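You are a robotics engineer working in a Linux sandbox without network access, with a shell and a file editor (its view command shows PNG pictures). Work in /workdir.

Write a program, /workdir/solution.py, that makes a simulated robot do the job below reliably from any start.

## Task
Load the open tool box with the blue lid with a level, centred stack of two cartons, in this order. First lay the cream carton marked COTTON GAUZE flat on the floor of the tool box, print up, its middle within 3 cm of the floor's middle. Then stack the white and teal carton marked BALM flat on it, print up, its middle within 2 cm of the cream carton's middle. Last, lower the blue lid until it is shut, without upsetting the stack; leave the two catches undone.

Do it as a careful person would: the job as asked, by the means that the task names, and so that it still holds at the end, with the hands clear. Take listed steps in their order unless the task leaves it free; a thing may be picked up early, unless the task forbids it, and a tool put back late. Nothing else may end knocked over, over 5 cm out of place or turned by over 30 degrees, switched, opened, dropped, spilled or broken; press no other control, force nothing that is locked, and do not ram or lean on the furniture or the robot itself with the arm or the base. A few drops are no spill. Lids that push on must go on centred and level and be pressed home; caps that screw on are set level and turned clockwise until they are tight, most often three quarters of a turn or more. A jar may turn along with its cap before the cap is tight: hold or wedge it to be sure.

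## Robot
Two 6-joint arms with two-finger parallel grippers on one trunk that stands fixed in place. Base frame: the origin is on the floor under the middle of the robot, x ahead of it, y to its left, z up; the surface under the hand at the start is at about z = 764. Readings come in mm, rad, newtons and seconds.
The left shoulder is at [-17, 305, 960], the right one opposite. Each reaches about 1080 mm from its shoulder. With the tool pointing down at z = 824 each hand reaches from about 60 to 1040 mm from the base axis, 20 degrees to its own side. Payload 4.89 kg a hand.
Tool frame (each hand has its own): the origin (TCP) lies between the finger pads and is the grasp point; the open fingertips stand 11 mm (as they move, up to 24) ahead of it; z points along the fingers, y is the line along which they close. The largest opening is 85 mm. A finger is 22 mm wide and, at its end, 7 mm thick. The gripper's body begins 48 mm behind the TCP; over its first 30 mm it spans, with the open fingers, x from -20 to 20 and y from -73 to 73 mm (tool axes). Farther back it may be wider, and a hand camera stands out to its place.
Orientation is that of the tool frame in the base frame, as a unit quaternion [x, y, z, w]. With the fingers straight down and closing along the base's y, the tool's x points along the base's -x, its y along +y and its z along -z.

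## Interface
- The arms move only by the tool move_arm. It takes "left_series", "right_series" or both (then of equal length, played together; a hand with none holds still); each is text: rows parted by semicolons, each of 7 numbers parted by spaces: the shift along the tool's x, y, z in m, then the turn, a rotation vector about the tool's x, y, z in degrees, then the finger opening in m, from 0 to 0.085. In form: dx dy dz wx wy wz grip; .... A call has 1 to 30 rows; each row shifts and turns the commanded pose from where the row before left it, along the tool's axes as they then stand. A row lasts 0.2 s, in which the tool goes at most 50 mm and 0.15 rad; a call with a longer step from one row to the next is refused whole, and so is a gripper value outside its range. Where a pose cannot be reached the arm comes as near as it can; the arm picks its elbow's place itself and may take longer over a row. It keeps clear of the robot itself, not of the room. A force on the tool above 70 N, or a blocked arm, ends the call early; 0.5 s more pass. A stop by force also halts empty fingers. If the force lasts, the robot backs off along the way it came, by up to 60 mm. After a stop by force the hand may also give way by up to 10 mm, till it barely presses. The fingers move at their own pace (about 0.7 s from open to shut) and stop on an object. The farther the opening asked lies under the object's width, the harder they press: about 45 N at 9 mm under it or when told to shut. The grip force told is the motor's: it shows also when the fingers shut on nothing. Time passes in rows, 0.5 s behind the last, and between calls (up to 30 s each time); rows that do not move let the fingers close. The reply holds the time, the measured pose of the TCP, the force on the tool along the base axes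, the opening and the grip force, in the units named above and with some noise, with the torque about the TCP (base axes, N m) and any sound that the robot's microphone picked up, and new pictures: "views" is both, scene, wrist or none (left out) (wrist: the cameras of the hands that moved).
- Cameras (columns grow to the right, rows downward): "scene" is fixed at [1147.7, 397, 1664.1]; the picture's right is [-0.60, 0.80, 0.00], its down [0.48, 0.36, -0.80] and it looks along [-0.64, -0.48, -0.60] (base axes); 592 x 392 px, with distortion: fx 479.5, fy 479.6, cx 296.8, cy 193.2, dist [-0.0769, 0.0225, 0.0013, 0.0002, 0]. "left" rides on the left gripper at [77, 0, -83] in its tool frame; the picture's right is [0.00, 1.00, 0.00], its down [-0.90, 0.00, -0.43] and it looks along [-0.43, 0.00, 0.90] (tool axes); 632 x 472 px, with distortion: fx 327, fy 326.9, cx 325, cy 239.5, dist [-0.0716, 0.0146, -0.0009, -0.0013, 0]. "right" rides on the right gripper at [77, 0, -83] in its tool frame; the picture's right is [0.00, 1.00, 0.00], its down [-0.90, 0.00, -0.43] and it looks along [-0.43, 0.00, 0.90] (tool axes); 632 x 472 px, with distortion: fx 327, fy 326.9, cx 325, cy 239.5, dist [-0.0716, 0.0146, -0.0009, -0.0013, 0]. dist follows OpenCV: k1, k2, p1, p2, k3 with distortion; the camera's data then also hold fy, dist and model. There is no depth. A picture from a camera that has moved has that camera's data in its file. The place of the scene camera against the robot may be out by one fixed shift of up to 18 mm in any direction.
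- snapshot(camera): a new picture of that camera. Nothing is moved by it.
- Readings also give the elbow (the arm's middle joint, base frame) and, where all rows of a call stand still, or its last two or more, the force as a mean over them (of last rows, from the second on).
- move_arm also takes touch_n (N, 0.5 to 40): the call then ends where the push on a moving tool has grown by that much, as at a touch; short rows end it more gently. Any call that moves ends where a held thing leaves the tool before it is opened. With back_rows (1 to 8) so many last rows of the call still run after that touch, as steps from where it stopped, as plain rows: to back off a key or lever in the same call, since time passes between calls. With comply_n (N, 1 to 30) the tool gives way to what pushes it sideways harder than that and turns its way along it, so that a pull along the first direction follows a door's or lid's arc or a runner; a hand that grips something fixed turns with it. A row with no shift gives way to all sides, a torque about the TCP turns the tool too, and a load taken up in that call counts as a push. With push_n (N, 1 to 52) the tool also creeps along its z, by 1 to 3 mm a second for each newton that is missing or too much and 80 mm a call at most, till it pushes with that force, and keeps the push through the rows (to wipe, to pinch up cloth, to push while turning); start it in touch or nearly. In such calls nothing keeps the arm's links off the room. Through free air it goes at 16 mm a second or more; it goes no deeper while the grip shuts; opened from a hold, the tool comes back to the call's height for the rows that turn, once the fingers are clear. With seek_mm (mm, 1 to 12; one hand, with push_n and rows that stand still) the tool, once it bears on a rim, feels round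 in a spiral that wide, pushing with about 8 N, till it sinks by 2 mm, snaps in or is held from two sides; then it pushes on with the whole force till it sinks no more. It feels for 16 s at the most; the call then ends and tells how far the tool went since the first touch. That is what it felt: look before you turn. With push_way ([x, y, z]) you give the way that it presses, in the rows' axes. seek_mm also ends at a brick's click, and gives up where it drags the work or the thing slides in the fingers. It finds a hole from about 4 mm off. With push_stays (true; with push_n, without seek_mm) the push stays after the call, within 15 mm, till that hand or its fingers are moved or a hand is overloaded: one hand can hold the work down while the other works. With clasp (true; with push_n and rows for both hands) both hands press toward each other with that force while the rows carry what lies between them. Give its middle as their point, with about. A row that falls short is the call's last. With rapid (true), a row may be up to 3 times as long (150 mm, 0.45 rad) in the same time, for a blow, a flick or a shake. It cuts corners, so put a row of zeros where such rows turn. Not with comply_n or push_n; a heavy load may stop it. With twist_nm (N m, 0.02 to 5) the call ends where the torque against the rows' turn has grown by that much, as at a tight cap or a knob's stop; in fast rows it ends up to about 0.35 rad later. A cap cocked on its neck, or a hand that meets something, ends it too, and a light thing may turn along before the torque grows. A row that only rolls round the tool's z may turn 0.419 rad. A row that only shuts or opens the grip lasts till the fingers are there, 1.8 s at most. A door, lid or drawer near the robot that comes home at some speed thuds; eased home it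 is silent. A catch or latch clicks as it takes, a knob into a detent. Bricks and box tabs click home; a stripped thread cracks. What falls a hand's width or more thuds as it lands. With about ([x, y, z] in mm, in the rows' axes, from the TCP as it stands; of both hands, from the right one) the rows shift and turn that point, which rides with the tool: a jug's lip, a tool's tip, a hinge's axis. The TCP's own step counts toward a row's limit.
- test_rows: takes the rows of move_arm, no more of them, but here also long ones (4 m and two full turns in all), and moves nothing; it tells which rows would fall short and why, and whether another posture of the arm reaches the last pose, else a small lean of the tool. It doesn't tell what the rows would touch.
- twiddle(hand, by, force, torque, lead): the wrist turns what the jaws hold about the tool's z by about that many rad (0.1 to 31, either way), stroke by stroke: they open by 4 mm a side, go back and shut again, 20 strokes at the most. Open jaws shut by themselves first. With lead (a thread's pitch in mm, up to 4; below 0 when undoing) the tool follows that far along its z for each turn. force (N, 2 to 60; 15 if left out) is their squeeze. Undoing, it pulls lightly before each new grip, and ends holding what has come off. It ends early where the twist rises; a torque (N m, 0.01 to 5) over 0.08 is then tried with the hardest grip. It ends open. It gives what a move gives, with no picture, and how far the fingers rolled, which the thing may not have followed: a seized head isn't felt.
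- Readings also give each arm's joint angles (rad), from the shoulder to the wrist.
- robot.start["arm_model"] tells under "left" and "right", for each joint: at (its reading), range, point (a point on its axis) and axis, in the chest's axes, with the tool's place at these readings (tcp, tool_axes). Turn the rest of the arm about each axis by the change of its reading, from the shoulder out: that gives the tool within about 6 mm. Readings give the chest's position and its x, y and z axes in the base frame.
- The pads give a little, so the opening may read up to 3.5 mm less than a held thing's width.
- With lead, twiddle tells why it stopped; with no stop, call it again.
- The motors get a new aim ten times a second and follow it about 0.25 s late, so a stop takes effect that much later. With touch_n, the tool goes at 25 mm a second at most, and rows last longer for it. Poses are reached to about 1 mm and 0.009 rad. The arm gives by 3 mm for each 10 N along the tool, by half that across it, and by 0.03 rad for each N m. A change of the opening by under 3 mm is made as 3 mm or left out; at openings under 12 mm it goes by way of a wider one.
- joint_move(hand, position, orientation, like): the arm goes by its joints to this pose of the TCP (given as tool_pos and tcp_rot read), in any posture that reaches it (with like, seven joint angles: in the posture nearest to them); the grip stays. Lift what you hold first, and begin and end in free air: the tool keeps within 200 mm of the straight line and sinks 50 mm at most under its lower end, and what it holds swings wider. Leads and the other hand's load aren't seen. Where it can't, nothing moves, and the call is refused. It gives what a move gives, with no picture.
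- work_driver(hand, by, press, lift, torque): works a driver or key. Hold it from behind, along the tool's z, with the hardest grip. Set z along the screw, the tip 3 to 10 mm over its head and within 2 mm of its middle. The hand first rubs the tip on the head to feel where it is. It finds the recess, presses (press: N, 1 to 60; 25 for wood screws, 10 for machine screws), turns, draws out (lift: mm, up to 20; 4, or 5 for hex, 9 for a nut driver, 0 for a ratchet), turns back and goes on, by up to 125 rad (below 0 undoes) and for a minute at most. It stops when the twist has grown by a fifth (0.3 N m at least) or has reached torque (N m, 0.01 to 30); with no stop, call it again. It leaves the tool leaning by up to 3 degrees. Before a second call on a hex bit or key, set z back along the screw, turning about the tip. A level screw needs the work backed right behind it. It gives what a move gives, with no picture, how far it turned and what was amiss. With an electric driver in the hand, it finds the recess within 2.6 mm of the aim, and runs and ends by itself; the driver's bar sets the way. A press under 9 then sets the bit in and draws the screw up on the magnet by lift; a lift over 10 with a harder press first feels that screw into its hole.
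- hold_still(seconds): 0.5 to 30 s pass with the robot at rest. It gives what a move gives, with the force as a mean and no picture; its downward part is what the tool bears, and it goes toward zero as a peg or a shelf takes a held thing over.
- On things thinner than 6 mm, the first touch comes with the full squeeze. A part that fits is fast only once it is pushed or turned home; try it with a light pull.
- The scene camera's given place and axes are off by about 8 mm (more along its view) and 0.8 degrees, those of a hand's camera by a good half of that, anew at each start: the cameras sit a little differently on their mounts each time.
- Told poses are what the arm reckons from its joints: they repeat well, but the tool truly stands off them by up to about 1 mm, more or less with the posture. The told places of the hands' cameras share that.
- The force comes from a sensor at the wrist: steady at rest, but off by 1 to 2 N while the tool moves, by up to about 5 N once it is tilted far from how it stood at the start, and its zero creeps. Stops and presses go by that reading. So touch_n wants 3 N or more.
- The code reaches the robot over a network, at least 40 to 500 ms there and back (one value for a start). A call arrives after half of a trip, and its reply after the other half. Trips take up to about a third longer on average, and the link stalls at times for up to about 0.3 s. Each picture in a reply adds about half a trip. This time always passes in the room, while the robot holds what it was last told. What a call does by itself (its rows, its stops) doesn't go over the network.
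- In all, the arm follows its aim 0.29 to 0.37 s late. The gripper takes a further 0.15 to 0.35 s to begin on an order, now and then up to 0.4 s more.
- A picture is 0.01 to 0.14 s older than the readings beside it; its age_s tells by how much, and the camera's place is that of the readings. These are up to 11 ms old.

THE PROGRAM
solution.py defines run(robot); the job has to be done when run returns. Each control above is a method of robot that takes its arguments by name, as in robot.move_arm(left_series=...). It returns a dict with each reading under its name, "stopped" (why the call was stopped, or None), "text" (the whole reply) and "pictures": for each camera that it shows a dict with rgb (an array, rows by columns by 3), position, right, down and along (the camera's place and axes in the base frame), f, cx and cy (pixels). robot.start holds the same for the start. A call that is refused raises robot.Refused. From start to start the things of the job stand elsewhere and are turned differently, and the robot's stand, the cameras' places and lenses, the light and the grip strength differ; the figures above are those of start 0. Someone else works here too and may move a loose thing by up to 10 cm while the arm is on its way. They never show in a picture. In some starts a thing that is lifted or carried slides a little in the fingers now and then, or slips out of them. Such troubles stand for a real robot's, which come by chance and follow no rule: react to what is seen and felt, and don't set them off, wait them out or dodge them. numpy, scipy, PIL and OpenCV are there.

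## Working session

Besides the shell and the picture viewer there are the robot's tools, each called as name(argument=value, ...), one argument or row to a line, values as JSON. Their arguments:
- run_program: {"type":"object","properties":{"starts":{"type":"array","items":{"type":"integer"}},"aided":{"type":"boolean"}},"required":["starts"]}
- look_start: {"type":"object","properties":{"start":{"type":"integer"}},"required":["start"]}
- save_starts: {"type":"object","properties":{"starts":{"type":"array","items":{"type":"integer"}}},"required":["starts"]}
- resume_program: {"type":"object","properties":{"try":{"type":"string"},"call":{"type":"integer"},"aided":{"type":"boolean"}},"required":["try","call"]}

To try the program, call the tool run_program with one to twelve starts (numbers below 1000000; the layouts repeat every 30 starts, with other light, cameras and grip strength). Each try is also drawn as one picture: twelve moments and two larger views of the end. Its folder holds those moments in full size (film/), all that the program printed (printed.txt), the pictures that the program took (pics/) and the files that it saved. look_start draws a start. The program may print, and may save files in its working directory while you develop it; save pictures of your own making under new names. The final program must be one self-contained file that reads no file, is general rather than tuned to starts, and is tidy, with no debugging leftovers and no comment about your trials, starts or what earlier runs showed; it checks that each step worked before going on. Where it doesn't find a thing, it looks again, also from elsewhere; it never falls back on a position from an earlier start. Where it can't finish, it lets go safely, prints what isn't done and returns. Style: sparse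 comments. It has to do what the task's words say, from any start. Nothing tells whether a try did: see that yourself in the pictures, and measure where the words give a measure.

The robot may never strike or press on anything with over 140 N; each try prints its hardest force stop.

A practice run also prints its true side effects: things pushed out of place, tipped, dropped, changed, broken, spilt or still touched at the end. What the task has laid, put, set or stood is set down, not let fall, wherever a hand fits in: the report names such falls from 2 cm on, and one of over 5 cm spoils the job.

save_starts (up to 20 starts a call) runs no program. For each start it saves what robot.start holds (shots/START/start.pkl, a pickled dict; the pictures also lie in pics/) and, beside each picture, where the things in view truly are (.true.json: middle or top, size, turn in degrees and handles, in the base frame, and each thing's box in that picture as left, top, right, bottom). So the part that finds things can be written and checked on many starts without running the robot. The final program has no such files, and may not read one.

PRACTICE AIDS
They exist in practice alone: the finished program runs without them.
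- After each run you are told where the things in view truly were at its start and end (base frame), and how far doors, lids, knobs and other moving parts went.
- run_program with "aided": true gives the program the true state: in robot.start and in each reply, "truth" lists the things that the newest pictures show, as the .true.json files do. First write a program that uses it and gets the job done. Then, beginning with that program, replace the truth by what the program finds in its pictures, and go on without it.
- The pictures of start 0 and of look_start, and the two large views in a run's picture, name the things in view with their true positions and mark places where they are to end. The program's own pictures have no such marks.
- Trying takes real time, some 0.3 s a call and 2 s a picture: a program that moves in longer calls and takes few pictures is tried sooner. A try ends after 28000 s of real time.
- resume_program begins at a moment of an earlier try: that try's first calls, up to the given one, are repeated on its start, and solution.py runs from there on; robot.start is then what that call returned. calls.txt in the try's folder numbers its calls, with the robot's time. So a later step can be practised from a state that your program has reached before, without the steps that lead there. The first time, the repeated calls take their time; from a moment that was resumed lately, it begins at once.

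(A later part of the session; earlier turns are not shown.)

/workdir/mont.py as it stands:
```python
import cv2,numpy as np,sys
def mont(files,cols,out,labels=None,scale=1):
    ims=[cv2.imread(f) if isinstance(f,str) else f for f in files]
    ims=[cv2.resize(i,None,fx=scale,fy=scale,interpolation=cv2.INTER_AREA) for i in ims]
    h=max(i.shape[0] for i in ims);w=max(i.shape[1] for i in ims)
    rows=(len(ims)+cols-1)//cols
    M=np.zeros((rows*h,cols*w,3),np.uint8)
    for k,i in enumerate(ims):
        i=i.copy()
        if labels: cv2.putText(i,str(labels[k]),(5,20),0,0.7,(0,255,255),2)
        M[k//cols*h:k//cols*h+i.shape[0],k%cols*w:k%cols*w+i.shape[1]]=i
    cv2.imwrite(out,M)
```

View /tmp/sc0.png

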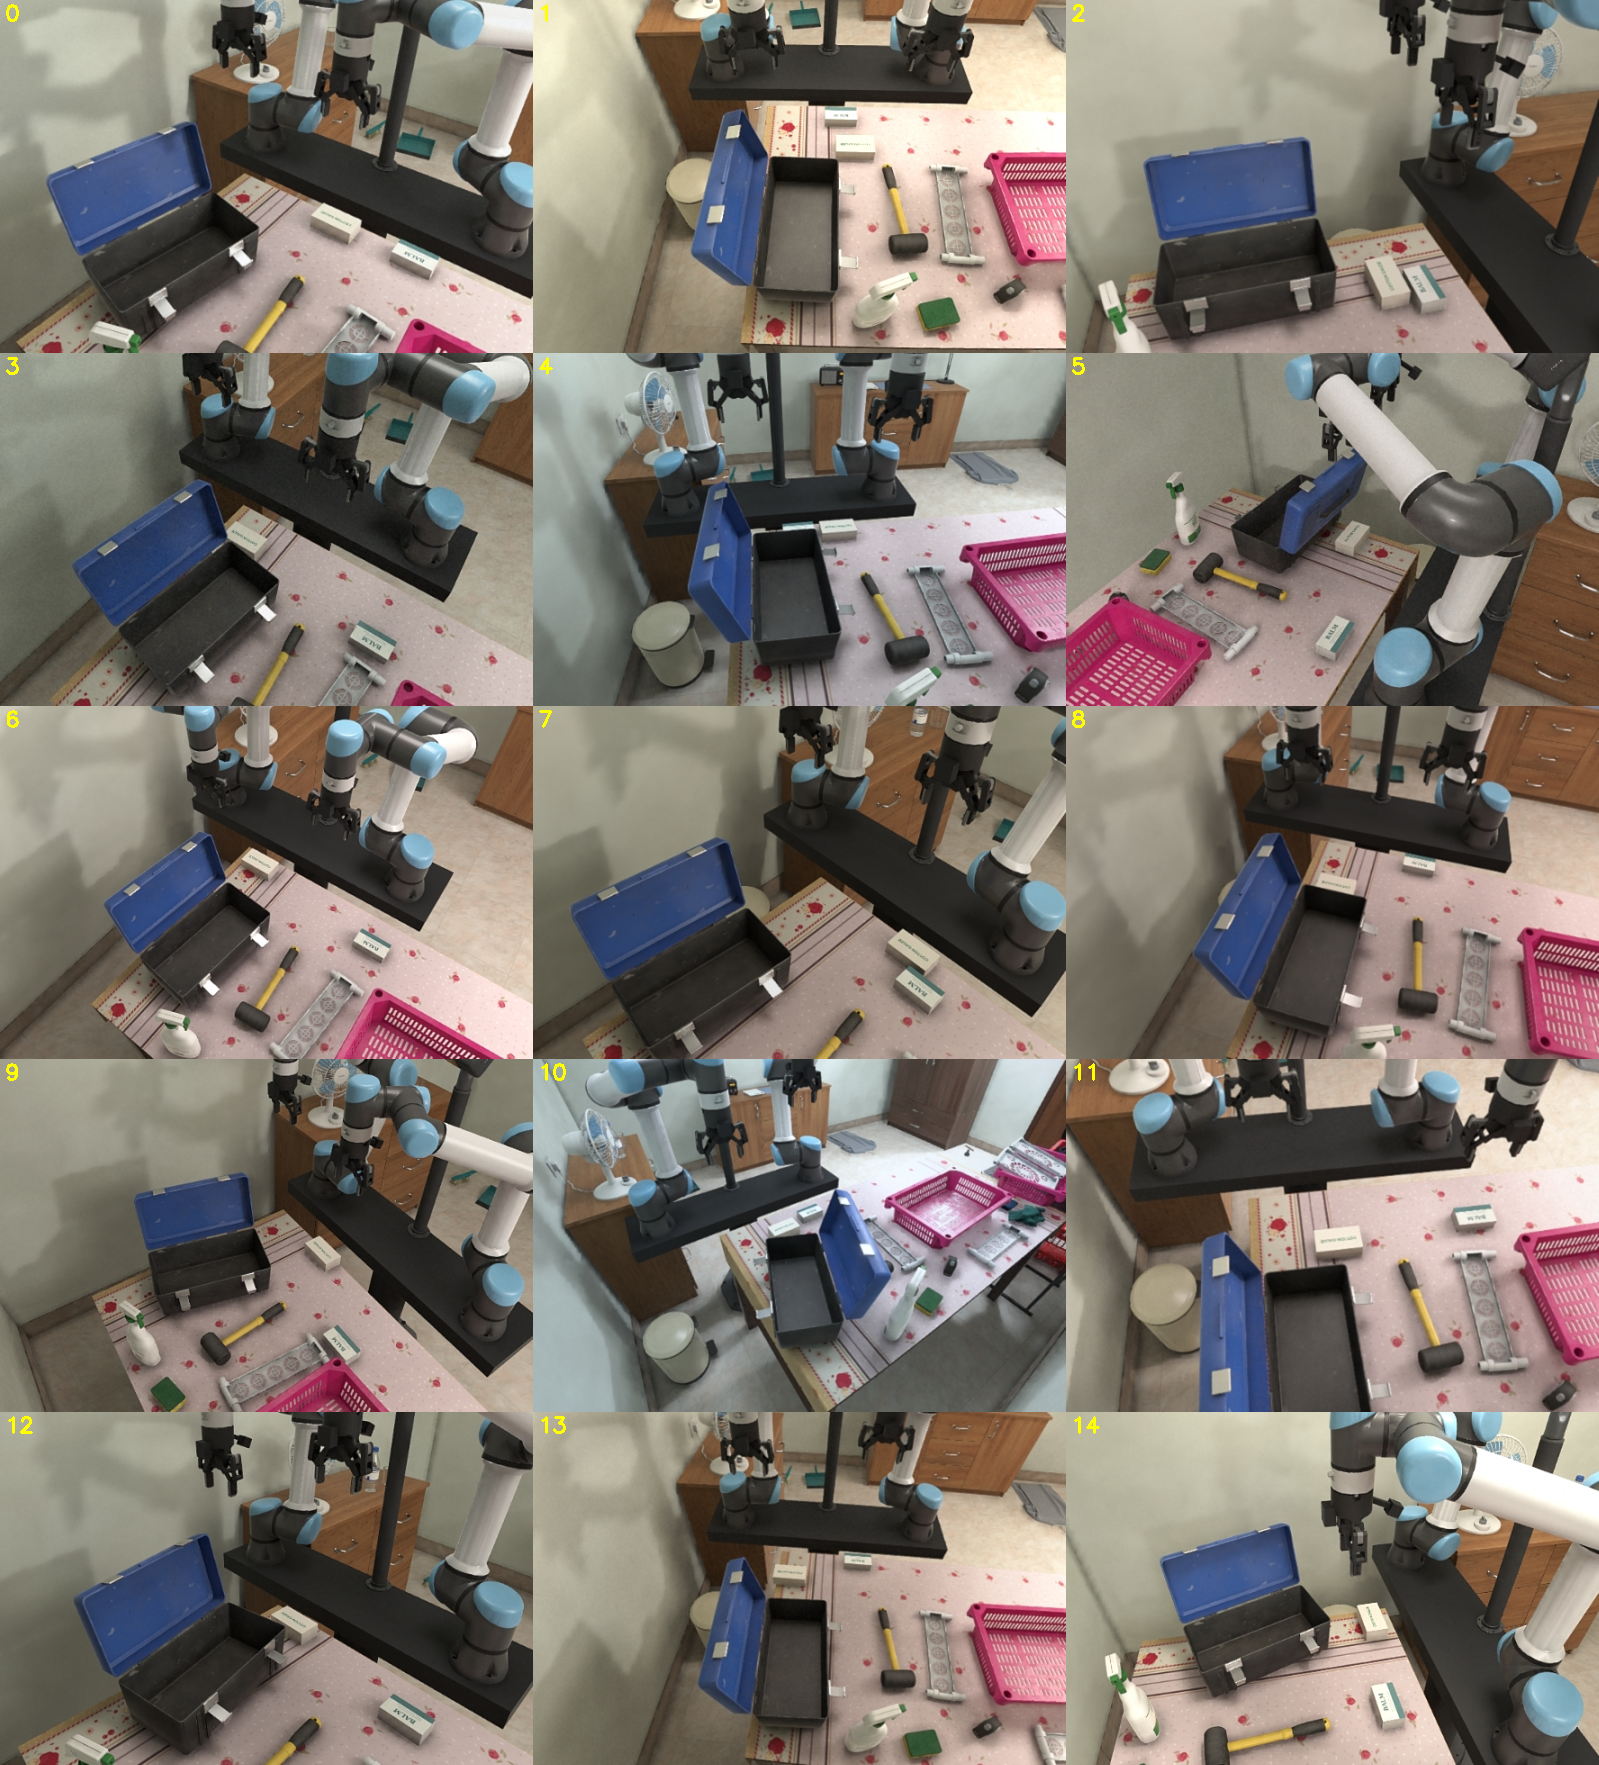

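View /tmp/sc1.png

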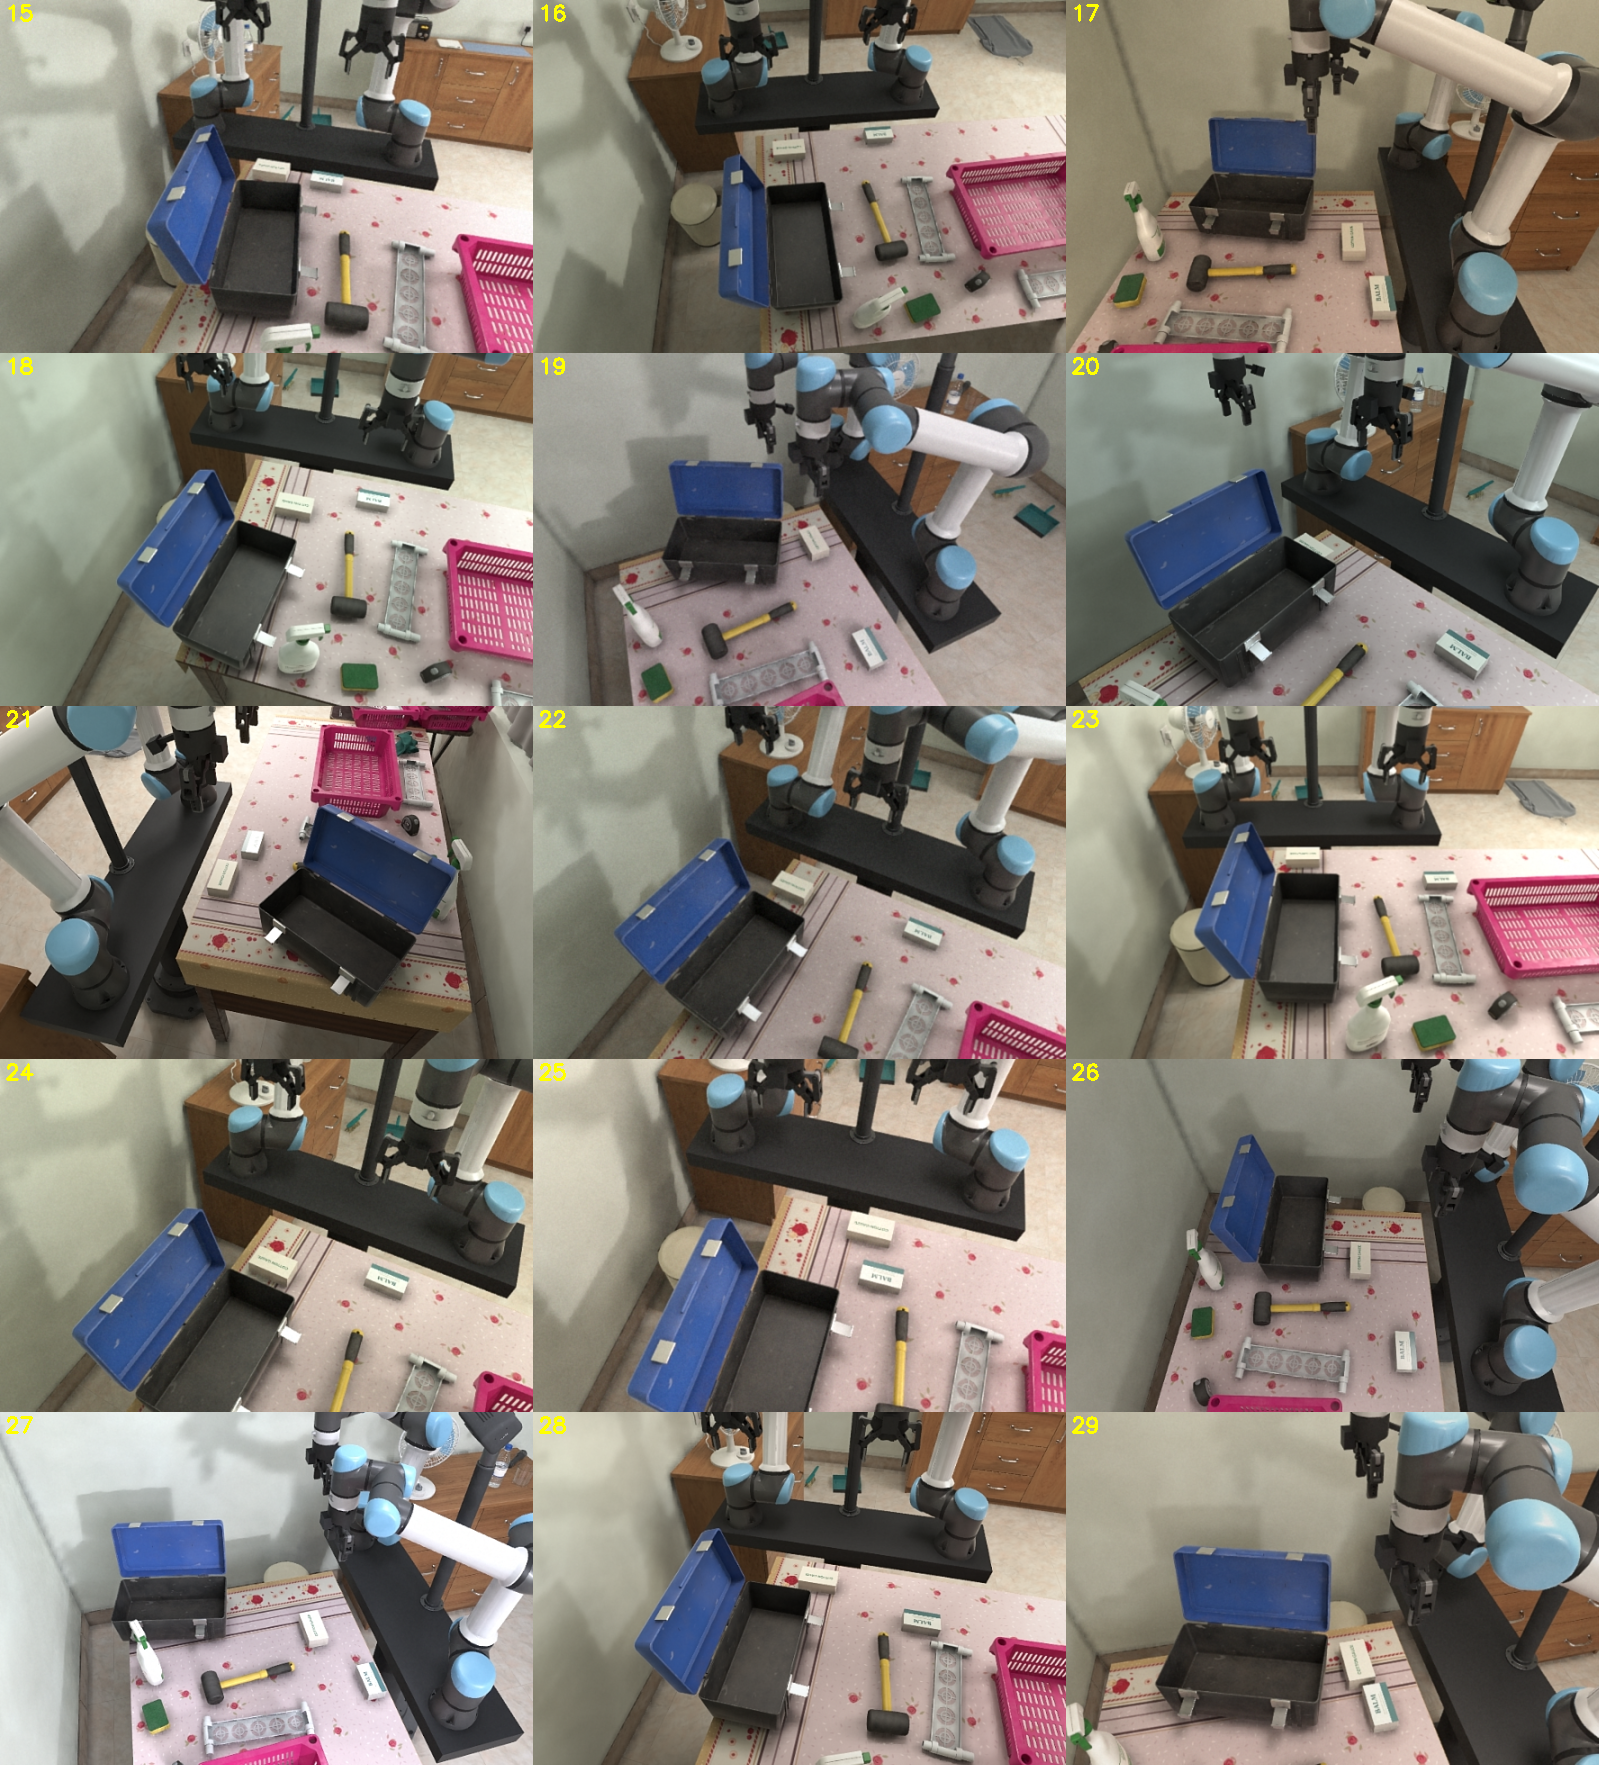

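```bash
cd /workdir; python3 -c "
from mont import *
r=[1,2,5,7,10,21,26,27,29]
mont([f'shots/{s}/pics/000_right.png' for s in r],3,f'/tmp/a.png',list(r),0.9)
mont([f'shots/{s}/pics/000_left.png' for s in r],3,f'/tmp/b.png',list(r),0.9)
"
```

```text
(no output)
```

View /tmp/a.png

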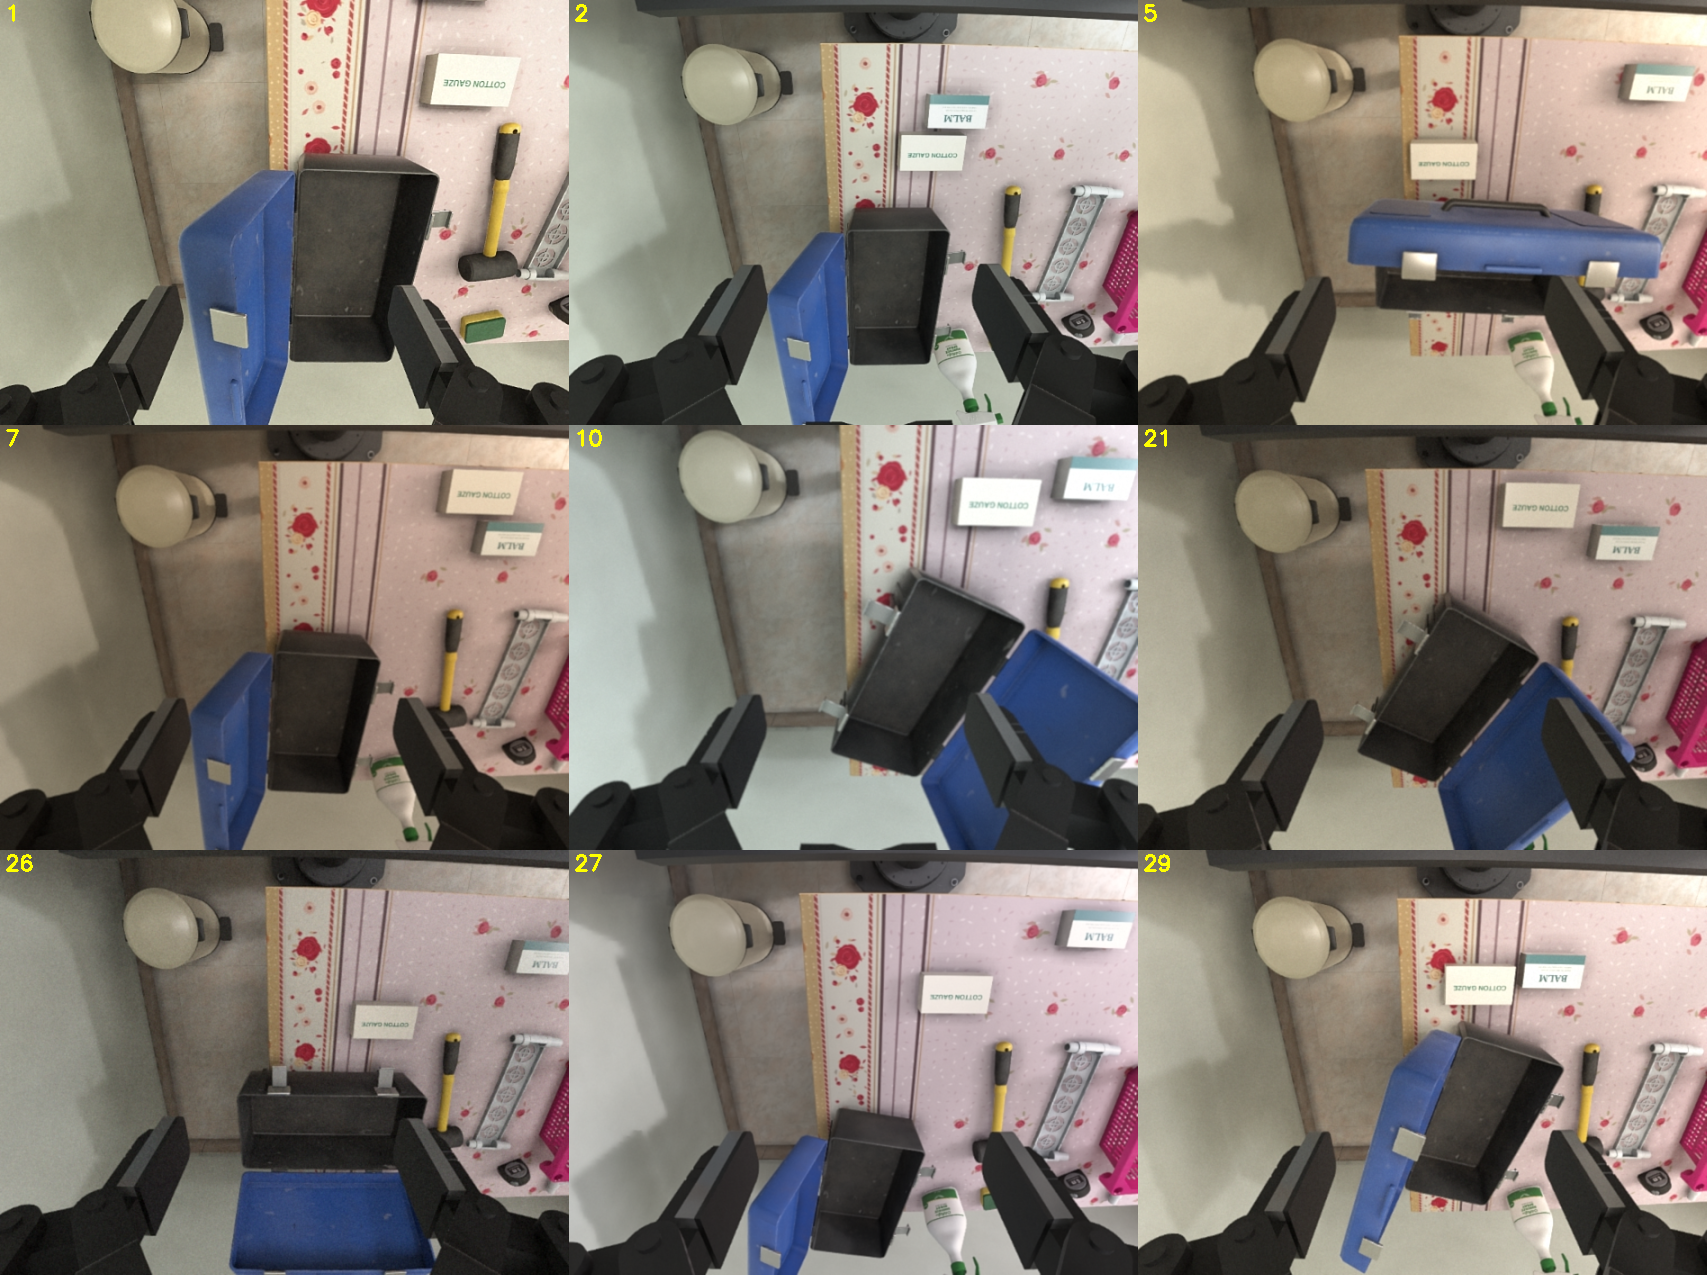

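View /tmp/b.png

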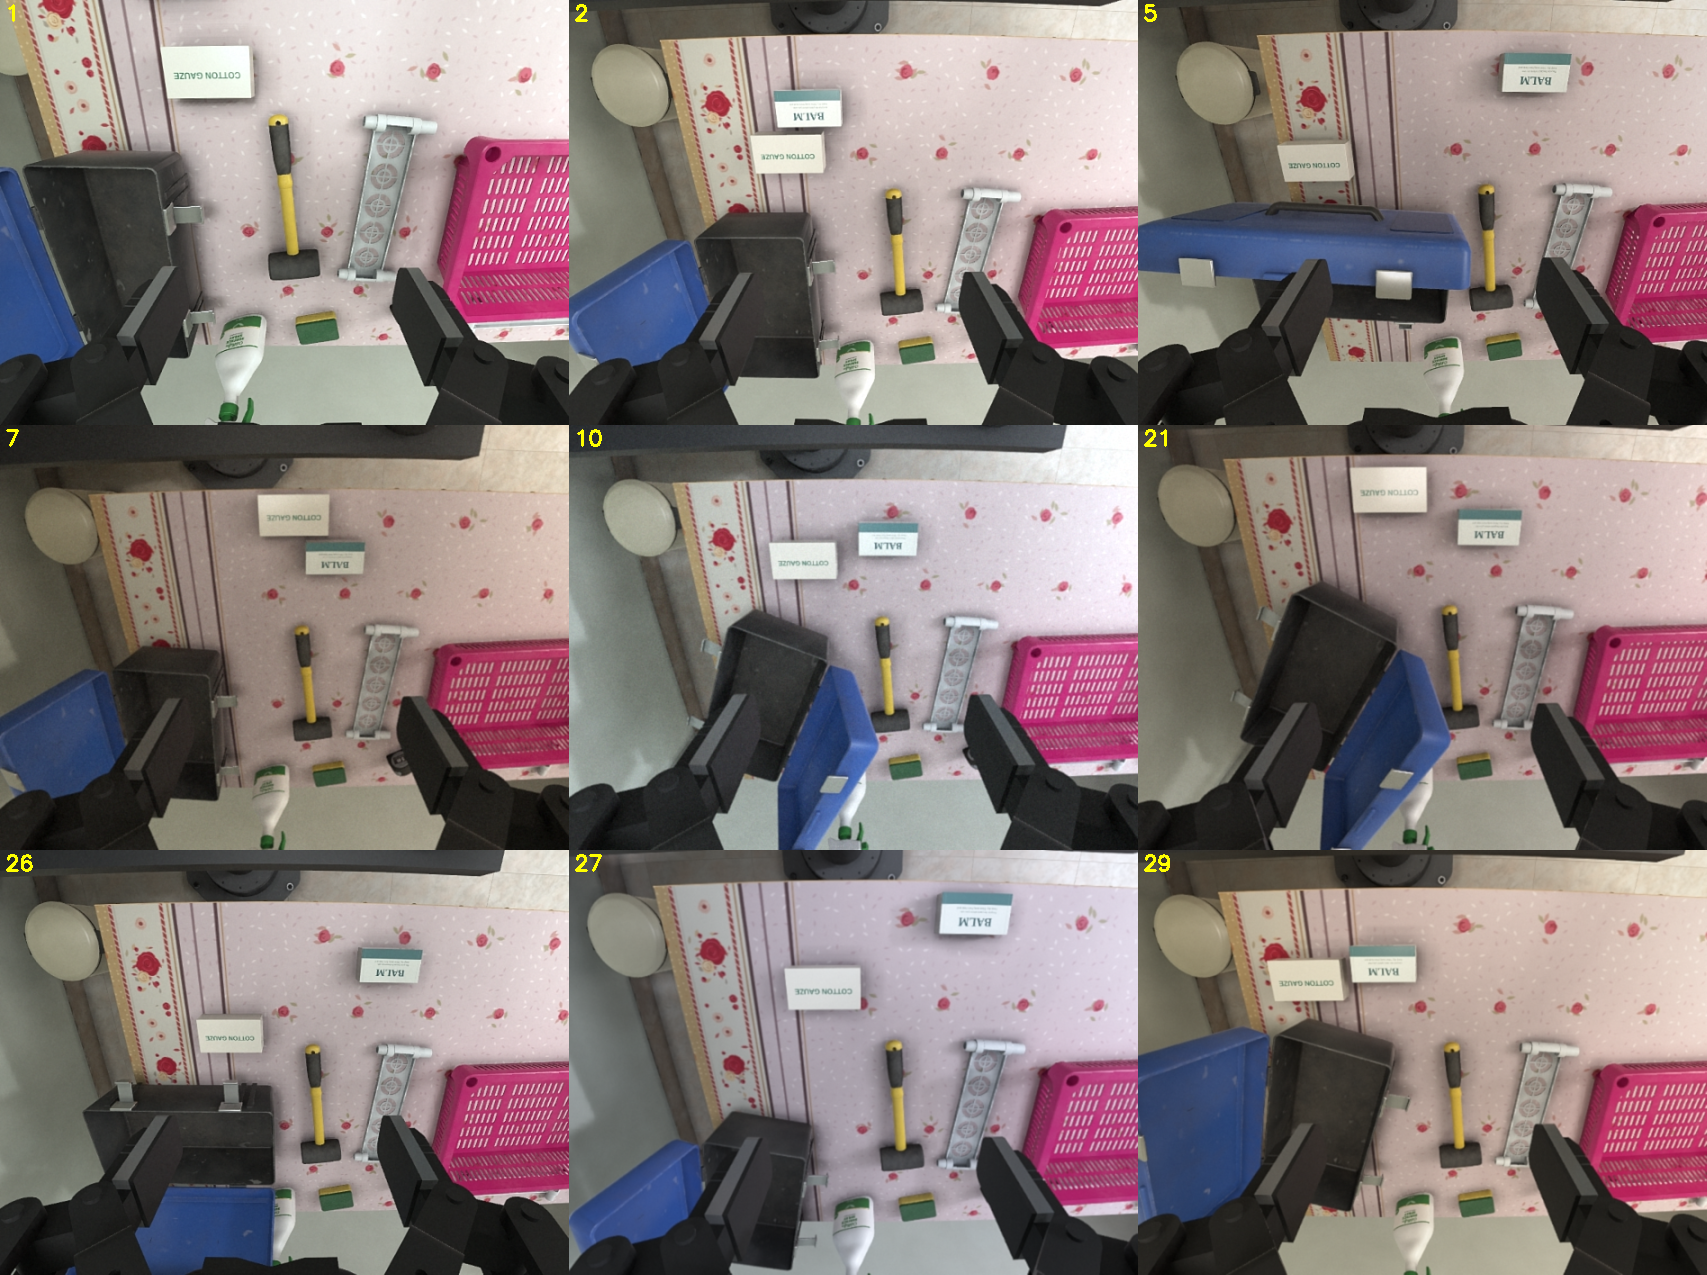

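```bash
mkdir -p /workdir/dev; cd /workdir; cat > dev/xbase.py <<'E'
import numpy as np, cv2, pickle
from scipy.spatial.transform import Rotation as Rot
def unit(v):
    v=np.asarray(v,float); return v/np.linalg.norm(v)
def rv(v): return Rot.from_rotvec(np.asarray(v,float)).as_matrix()
def frame(z,x):
    z=unit(z); x=np.asarray(x,float); x=unit(x-z*(x@z)); return np.column_stack([x,np.cross(z,x),z])
DOWN=np.diag([-1.,1,-1])
def rz(d): return rv([0,0,np.radians(d)])
class X:
    def __init__(s,robot):
        s.r=robot; s.last=robot.start; s.grip={h:min(0.085,robot.start[h+'_opening']/1000) for h in('left','right')}; s.shots=[]
    def pose(s,h):
        return np.array(s.last[h+'_tool_pos'],float),Rot.from_quat(s.last[h+'_tcp_rot']).as_matrix()
    def go(s,h,way,step=40,ang=0.13,grip=None,still=0,**kw):
        p,R=s.pose(h); rows=[]
        if grip is not None: s.grip[h]=grip/1000
        for p1,R1 in way:
            p1=np.asarray(p1,float)
            w=Rot.from_matrix(R.T@R1).as_rotvec(); n=max(1,int(np.ceil(max(np.linalg.norm(p1-p)/step,np.linalg.norm(w)/ang))))
            for i in range(n):
                d=(R@rv(w*i/n)).T@(p1-p)/n/1000
                rows.append(list(d)+list(np.degrees(w/n))+[s.grip[h]])
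            p,R=p1,R1
        rows+=[[0]*6+[s.grip[h]]]*still
        for i in range(0,len(rows),30):
            s.last=s.r.move_arm(**{h+'_series':';'.join(' '.join('%.5f'%v for v in r) for r in rows[i:i+30])},views='none',**kw)
            if s.last['stopped']: print('STOP',s.last['stopped']); break
        return s.last
    def snap(s,c,tag=''):
        r=s.r.snapshot(camera=c)
        s.shots.append(dict(cam=c,tag=tag,pic=r['pictures'][c],truth=r.get('truth'),state={k:v for k,v in s.last.items() if k not in('pictures','truth')},keys=list(r.keys()),text=r['text']))
        return r
    def save(s): pickle.dump(s.shots,open('shots.pkl','wb'))
def truth(r):
    t=r['truth']
    return {x['name']:x for x in t}
E
cat dev/xbase.py > solution.py; cat >> solution.py <<'E'
def run(robot):
    x=X(robot); print(robot.start['truth'])
    x.go('right',[([300,-560,1250],DOWN)])
    x.snap('scene')
    for p,yaw,tilt in [([400,100,1150],0,0),([400,100,1100],60,0),([400,100,1100],-60,0),([330,100,1000],-90,0),([330,100,1000],90,0),([450,0,1150],0,15),([600,-100,1200],0,0),([700,-150,1200],0,-15),([700,-150,1200],-90,0),([680,50,1100],-100,20),([680,100,1000],-100,40),([400,-150,1150],-10,15),([380,-250,1150],-10,25)]:
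        R=rz(yaw)@rv([0,-np.radians(tilt),0])@DOWN
        r=x.go('left',[(p,R)],still=2)
        print(p,yaw,tilt,r['left_tool_pos'],r['left_joint angles'],r['time_s'])
        x.snap('left')
        if yaw in(-90,90): x.snap('scene')
    print(x.shots[-1]['keys'],x.shots[-1]['text']); print(x.last['text'])
    x.save()
E
```

```text
(no output)
```

run_program(
  starts=[0],
  aided=true,
)

```text
start 0: the program ran to its end; ended at 45 s after 31 calls; force stops 0; side effects: none; picture: runs/003_start0/film.png
truly, at the start (base frame, mm): gauze box middle [273.0, 6.0, 786.0], turned -90.0 degrees; tool box top [684.0, -231.0, 768.0], turned 169.0 degrees; balm box middle [265.0, 250.0, 784.0], turned -90.0 degrees; tool box lid middle [651.0, -403.0, 983.0], turned to 105.0 degrees (shut 0.0, open 105.0); right tool box catch middle [599.0, -78.0, 855.0], turned to 100.0 degrees (shut 0.0, open 100.0)
truly, at the end (base frame, mm): gauze box middle [273.0, 6.0, 786.0], turned -90.0 degrees; tool box top [684.0, -231.0, 768.0], turned 169.0 degrees; balm box middle [265.0, 250.0, 784.0], turned -90.0 degrees; tool box lid middle [651.0, -403.0, 983.0], turned to 105.0 degrees (shut 0.0, open 105.0); right tool box catch middle [599.0, -78.0, 855.0], turned to 100.0 degrees (shut 0.0, open 100.0)
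truly, parts that move: tool box lid turns from 0 (shut) to 105 (open) degrees: 105 at the start, 105 to 105 on the way, 105 at the end; right tool box catch turns from 0 (shut) to 100 (open) degrees: 100 at the start, 100 to 100 on the way, 100 at the end; left tool box catch turns from 0 (shut) to 100 (open) degrees: 100 at the start, 100 to 100 on the way, 100 at the end; spray bottle trigger turns from 0 (shut) to 20 (open) degrees: -0 at the start, -0 to -0 on the way, -0 at the end
0.19, 0.0], 'pivot': [664.0, -335.0, 888.0], 'now': 105.0, 'shut_open': [0.0, 105.0]}, {'name': 'right tool box catch', 'centre': [599.0, -78.0, 855.0], 'handles': [[602.0, -62.0, 846.0]], 'moves': 'turns', 'axis': [-0.98, 0.19, 0.0], 'pivot': [594.0, -105.0, 867.0], 'now': 100.0, 'shut_open': [0.0, 100.0]}]
[400, 100, 1150] 0 0 [400.1, 100.0, 1149.9] [0.464, -0.105, 0.0, 1.653, 1.548, 1.571, 0.463] 4.7
[400, 100, 1100] 60 0 [400.4, 100.3, 1100.7] [0.463, -0.098, 0.0, 1.772, 1.669, 1.569, 1.511] 8.0
[400, 100, 1100] -60 0 [400.3, 100.3, 1100.5] [0.463, -0.103, 0.0, 1.777, 1.677, 1.567, -0.585] 12.9
[330, 100, 1000] -90 0 [329.2, 100.3, 999.8] [0.546, -0.168, 0.0, 2.098, 1.93, 1.573, -1.025] 15.4
[330, 100, 1000] 90 0 [329.0, 100.4, 999.7] [0.541, -0.168, 0.0, 2.094, 1.923, 1.567, 2.112] 22.1
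[450, 0, 1150] 0 15 [449.7, -0.4, 1150.1] [0.656, 0.059, 0.0, 1.567, 1.843, 1.731, 0.634] 26.5
[600, -100, 1200] 0 0 [600.7, -99.2, 1200.1] [0.585, 0.726, 0.0, 0.414, 1.136, 1.569, 0.586] 29.0
[700, -150, 1200] 0 -15 [613.3, -106.0, 1199.8] [0.578, 0.892, 0.0, 0.093, 0.958, 1.552, 0.578] 30.5
[700, -150, 1200] -90 0 [616.3, -106.5, 1198.2] [0.576, 0.929, 0.0, 0.019, 0.925, 1.552, 0.517] 32.0
[680, 50, 1100] -100 20 [679.7, 49.8, 1100.1] [0.232, 0.469, 0.0, 1.136, 1.625, 1.22, -1.506] 36.6
[680, 100, 1000] -100 40 [680.2, 100.2, 999.7] [0.051, 0.464, 0.0, 1.482, 1.847, 0.883, -1.731] 38.7
[400, -150, 1150] -10 15 [398.8, -149.8, 1149.6] [0.895, 0.284, 0.0, 1.297, 1.78, 1.745, 0.702] 42.8
[380, -250, 1150] -10 25 [380.1, -250.6, 1149.8] [1.051, 0.457, 0.0, 1.115, 1.862, 1.902, 0.827] 44.9
['stopped', 'text', 'taken', 'truth', 'pictures'] taken
time_s: 44.9
left_tool_pos: [380.1, -250.6, 1149.8]
left_tcp_rot: [0.086, 0.972, -0.018, 0.216]
left_wrist_force: [-0.3, -0.5, 0.3]
left_mean force: [-0.09, -0.99, 0.76]
left_torque: [0.04, -0.02, 0.04]
left_opening: 85.2
left_gripper_force: 0.0
left_joint angles: [1.051, 0.457, 0.0, 1.115, 1.862, 1.902, 0.827]
left_elbow: [147.2, 253.1, 1341.1]
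right_tool_pos: [299.0, -559.8, 1250.7]
right_tcp_rot: [0.0, 1.0, 0.0, 0.0]
right_wrist_force: [0.2, 0.7, 0.4]
right_mean force: [0.2, 0.71, 0.21]
right_torque: [-0.11, 0.02, 0.0]
right_opening: 85.2
right_gripper_force: 0.0
right_joint angles: [-1.035, -0.525, 0.0, 1.662, 1.136, 1.571, -1.033]
right_elbow: [-42.9, -233.1, 1327.9]
left joints allow a turn about the tool's z of: [3.84, -2.094]
chest position: [-0.1, 0.0, 960.0]
chest axes: [[1.0, 0.0, 0.0], [0.0, 1.0, 0.0], [0.0, 0.0, 1.0]]
```

```bash
cd /workdir; ls runs/003_start0 runs/003_start0/pics | head -70 | tr '\n' ' '; cat runs/003_start0/calls.txt | cut -c1-150| head; python3 -c "
from mont import *
import pickle
S=pickle.load(open('runs/003_start0/shots.pkl','rb'))
L=[s for s in S if s['cam']=='left']
mont([L[i]['pic']['rgb'][...,::-1] for i in (3,6,9,10,11,12)],3,'/tmp/a.png',[3,6,9,10,11,12],1)
L=[s for s in S if s['cam']=='scene']
mont([cv2.resize(L[i]['pic']['rgb'][:260,200:500,::-1],None,fx=2,fy=2,interpolation=cv2.INTER_CUBIC) for i in (1,2,3)],3,'/tmp/b.png',None,1)
"
```

```text
runs/003_start0: calls.txt film film.png pics printed.txt shots.pkl solution.py  runs/003_start0/pics: 000_left.json 000_left.png 000_right.json 000_right.png 000_scene.json 000_scene.png 002_scene.json 002_scene.png 004_left.json 004_left.png 007_left.json 007_left.png 009_left.json 009_left.png 012_left.json 012_left.png 013_scene.json 013_scene.png 016_left.json 016_left.png 017_scene.json 017_scene.png 019_left.json 019_left.png 022_left.json 022_left.png 024_left.json 024_left.png 026_left.json 026_left.png 027_scene.json 027_scene.png 029_left.json 029_left.png 032_left.json 032_left.png 034_left.json 034_left.png 037_left.json 037_left.png 1 2.6 s move_arm
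2 2.8 s snapshot
3 4.7 s move_arm
4 4.9 s snapshot
5 8.0 s move_arm
6 8.2 s snapshot
7 12.9 s move_arm
8 13.1 s snapshot
9 15.4 s move_arm
10 15.6 s snapshot
```

View /tmp/a.png

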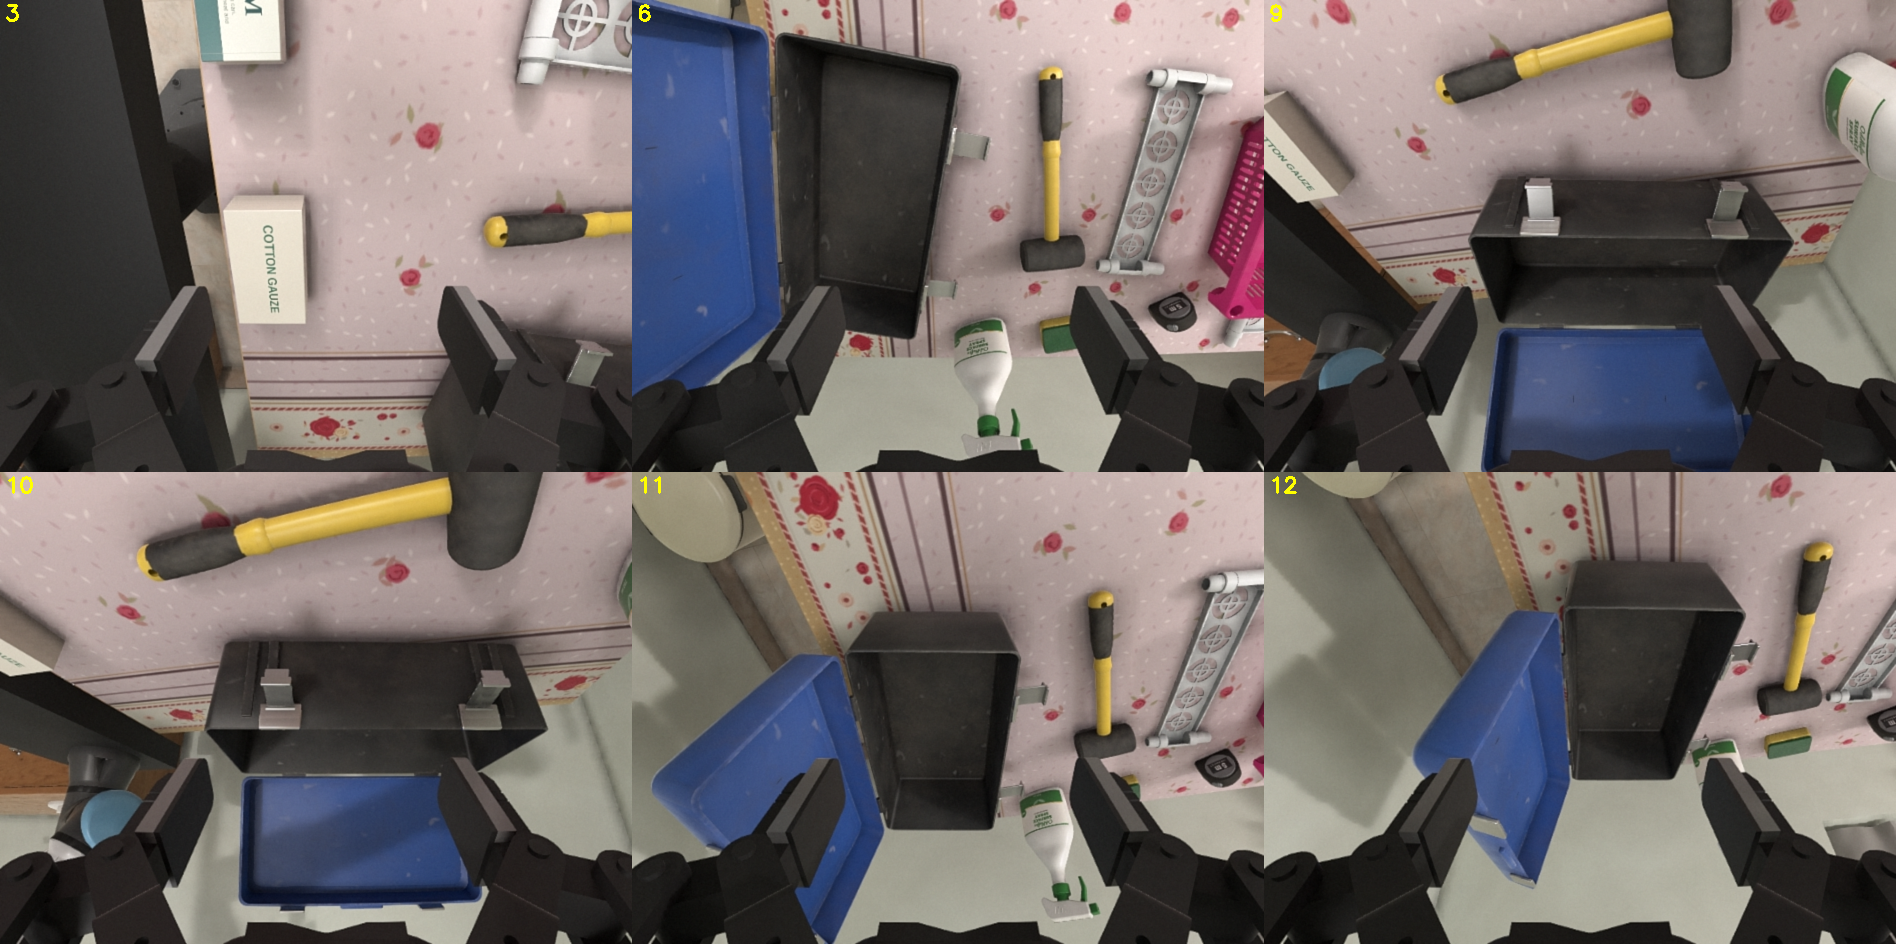

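View /tmp/b.png

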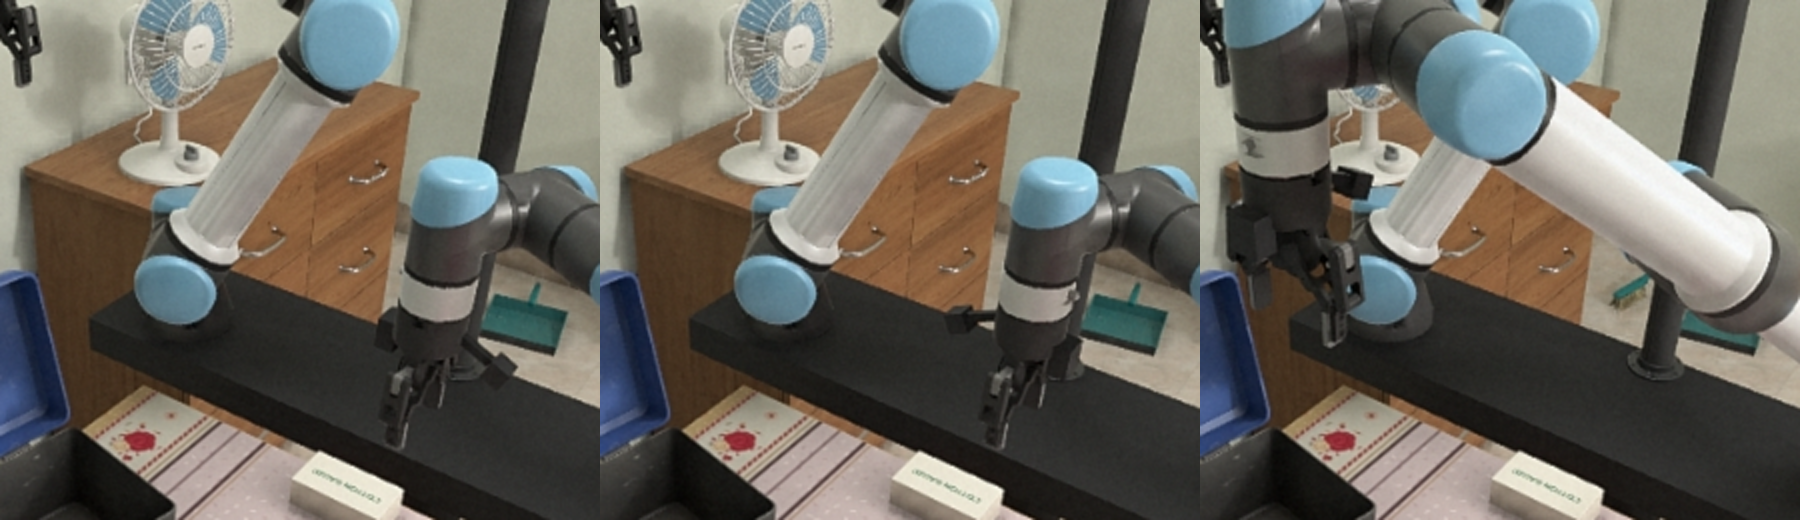

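```bash
cd /workdir; cat > dev/cal.py <<'E'
import numpy as np, cv2, pickle,sys,time
from scipy.optimize import least_squares
sys.path.insert(0,'/workdir/dev')
from xbase import *
class Cam:
    def __init__(s,pic,corr=None):
        s.rgb=pic['rgb']; s.p0=np.array(pic['position'],float)
        s.R0=Rot.from_matrix(np.column_stack([pic['right'],pic['down'],pic['along']])).as_matrix()
        s.K=np.array([[pic['f'],0,pic['cx']],[0,pic['fy'],pic['cy']],[0,0,1.]]); s.d=np.array(pic['dist'],float)
        s.set(np.zeros(6) if corr is None else corr)
    def set(s,c): s.p=s.p0+s.R0@c[:3]; s.R=s.R0@rv(np.radians(c[3:6]))
    def proj(s,P):
        q=(np.asarray(P,float)-s.p)@s.R; z=np.maximum(q[...,2],1); x=q[...,0]/z; y=q[...,1]/z; r=np.minimum(x*x+y*y,3)
        k1,k2,p1,p2,k3=s.d; g=1+k1*r+k2*r*r
        return np.stack([s.K[0,0]*(x*g+2*p1*x*y+p2*(r+2*x*x))+s.K[0,2],s.K[1,1]*(y*g+p1*(r+2*y*y)+2*p2*x*y)+s.K[1,2]],-1)
    def norm(s,uv):
        n=cv2.undistortPoints(np.asarray(uv,float).reshape(-1,1,2),s.K,s.d).reshape(-1,2); return np.c_[n,np.ones(len(n))]
    def hit(s,n,z):
        d=n@s.R.T; return s.p+d*((z-s.p[2])/d[:,2])[:,None]
def ortho(c,z,x0,y0,nx,ny,res):
    X,Y=np.meshgrid(x0+res*np.arange(nx),y0+res*np.arange(ny),indexing='ij')
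    uv=c.proj(np.stack([X,Y,np.full_like(X,z)],-1)).astype(np.float32)
    return cv2.remap(c.rgb,uv[...,0],uv[...,1],cv2.INTER_LINEAR),uv
def calibrate(cams,verbose=True):
    sift=cv2.SIFT_create(contrastThreshold=0.015); F=[]
    for c in cams:
        im,uv=ortho(c,764,200,-400,600,750,1.3)
        ok=((uv[...,0]>4)&(uv[...,0]<627)&(uv[...,1]>4)&((uv[...,1]<275)|((abs(uv[...,0]-325)<90)&(uv[...,1]<430)))).astype(np.uint8)
        k,d=sift.detectAndCompute(cv2.cvtColor(im,cv2.COLOR_RGB2GRAY),cv2.erode(ok,np.ones((9,9))))
        if d is None: F.append(None); continue
        xy=np.array([p.pt[::-1] for p in k])*1.3+[200,-400]
        F.append((xy,d,c.norm(c.proj(np.c_[xy,np.full(len(xy),764)]))))
    M=[]
    for i in range(len(cams)):
        for j in range(i):
            if F[i] is None or F[j] is None: continue
            D=np.linalg.norm(F[i][0][:,None]-F[j][0][None],axis=2)<30
            m=cv2.BFMatcher().knnMatch(F[i][1],F[j][1],2,mask=D.astype(np.uint8))
            m=[a[0] for a in m if len(a)==2 and a[0].distance<0.7*a[1].distance and a[0].distance<220]
            if len(m)>5: M.append((i,j,F[i][2][[a.queryIdx for a in m]],F[j][2][[a.trainIdx for a in m]]))
    def res(v):
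        for c in cams: c.set(v)
        return np.concatenate([(cams[i].hit(a,764+v[6])-cams[j].hit(b,764+v[6]))[:,:2].ravel() for i,j,a,b in M]+[v/[5,5,5,.5,.5,.5,3]])
    v=np.zeros(7)
    for fs in(5,2,1): v=least_squares(res,v,loss='cauchy',f_scale=fs).x
    r=res(v)
    if verbose: print(v.round(2),len(r)//2,np.median(abs(r)),np.median(abs(res(np.zeros(7)))))
    res(v)
    return v
if __name__=='__main__':
    S=pickle.load(open('runs/003_start0/shots.pkl','rb'))
    L=[Cam(s['pic']) for s in S if s['cam']=='left']
    for idx in([0,1,2],[0,3,4],[1,2,5,6],[0,5,6,9,11],range(len(L))):
        t=time.time(); v=calibrate([L[i] for i in idx]); print(time.time()-t)
    np.save('/tmp/corr0L.npy',v)
E
python3 dev/cal.py
```

```text
[ 1.38  3.56 -0.07 -0.19 -0.43  1.15 -0.39] 684 0.34061201240741923 3.4861304669437345
0.5302517414093018
[ 0.26  3.84 -1.18 -0.19  0.01  0.13 -0.75] 398 0.26747775515929106 4.908894071495297
0.29351043701171875
[ 0.38  4.06 -1.22 -0.17  0.    0.15 -0.61] 1009 0.3872134186900098 2.3809630530007553
0.5232045650482178
[ 0.26  4.31 -1.13 -0.18 -0.01  0.13  0.03] 1561 0.42299436924527356 1.4431975428387886
0.7650308609008789
[ 0.18  4.11 -1.55 -0.18  0.02  0.14 -0.32] 8726 0.3875690418170734 2.2680249501098615
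2.861051559448242
```

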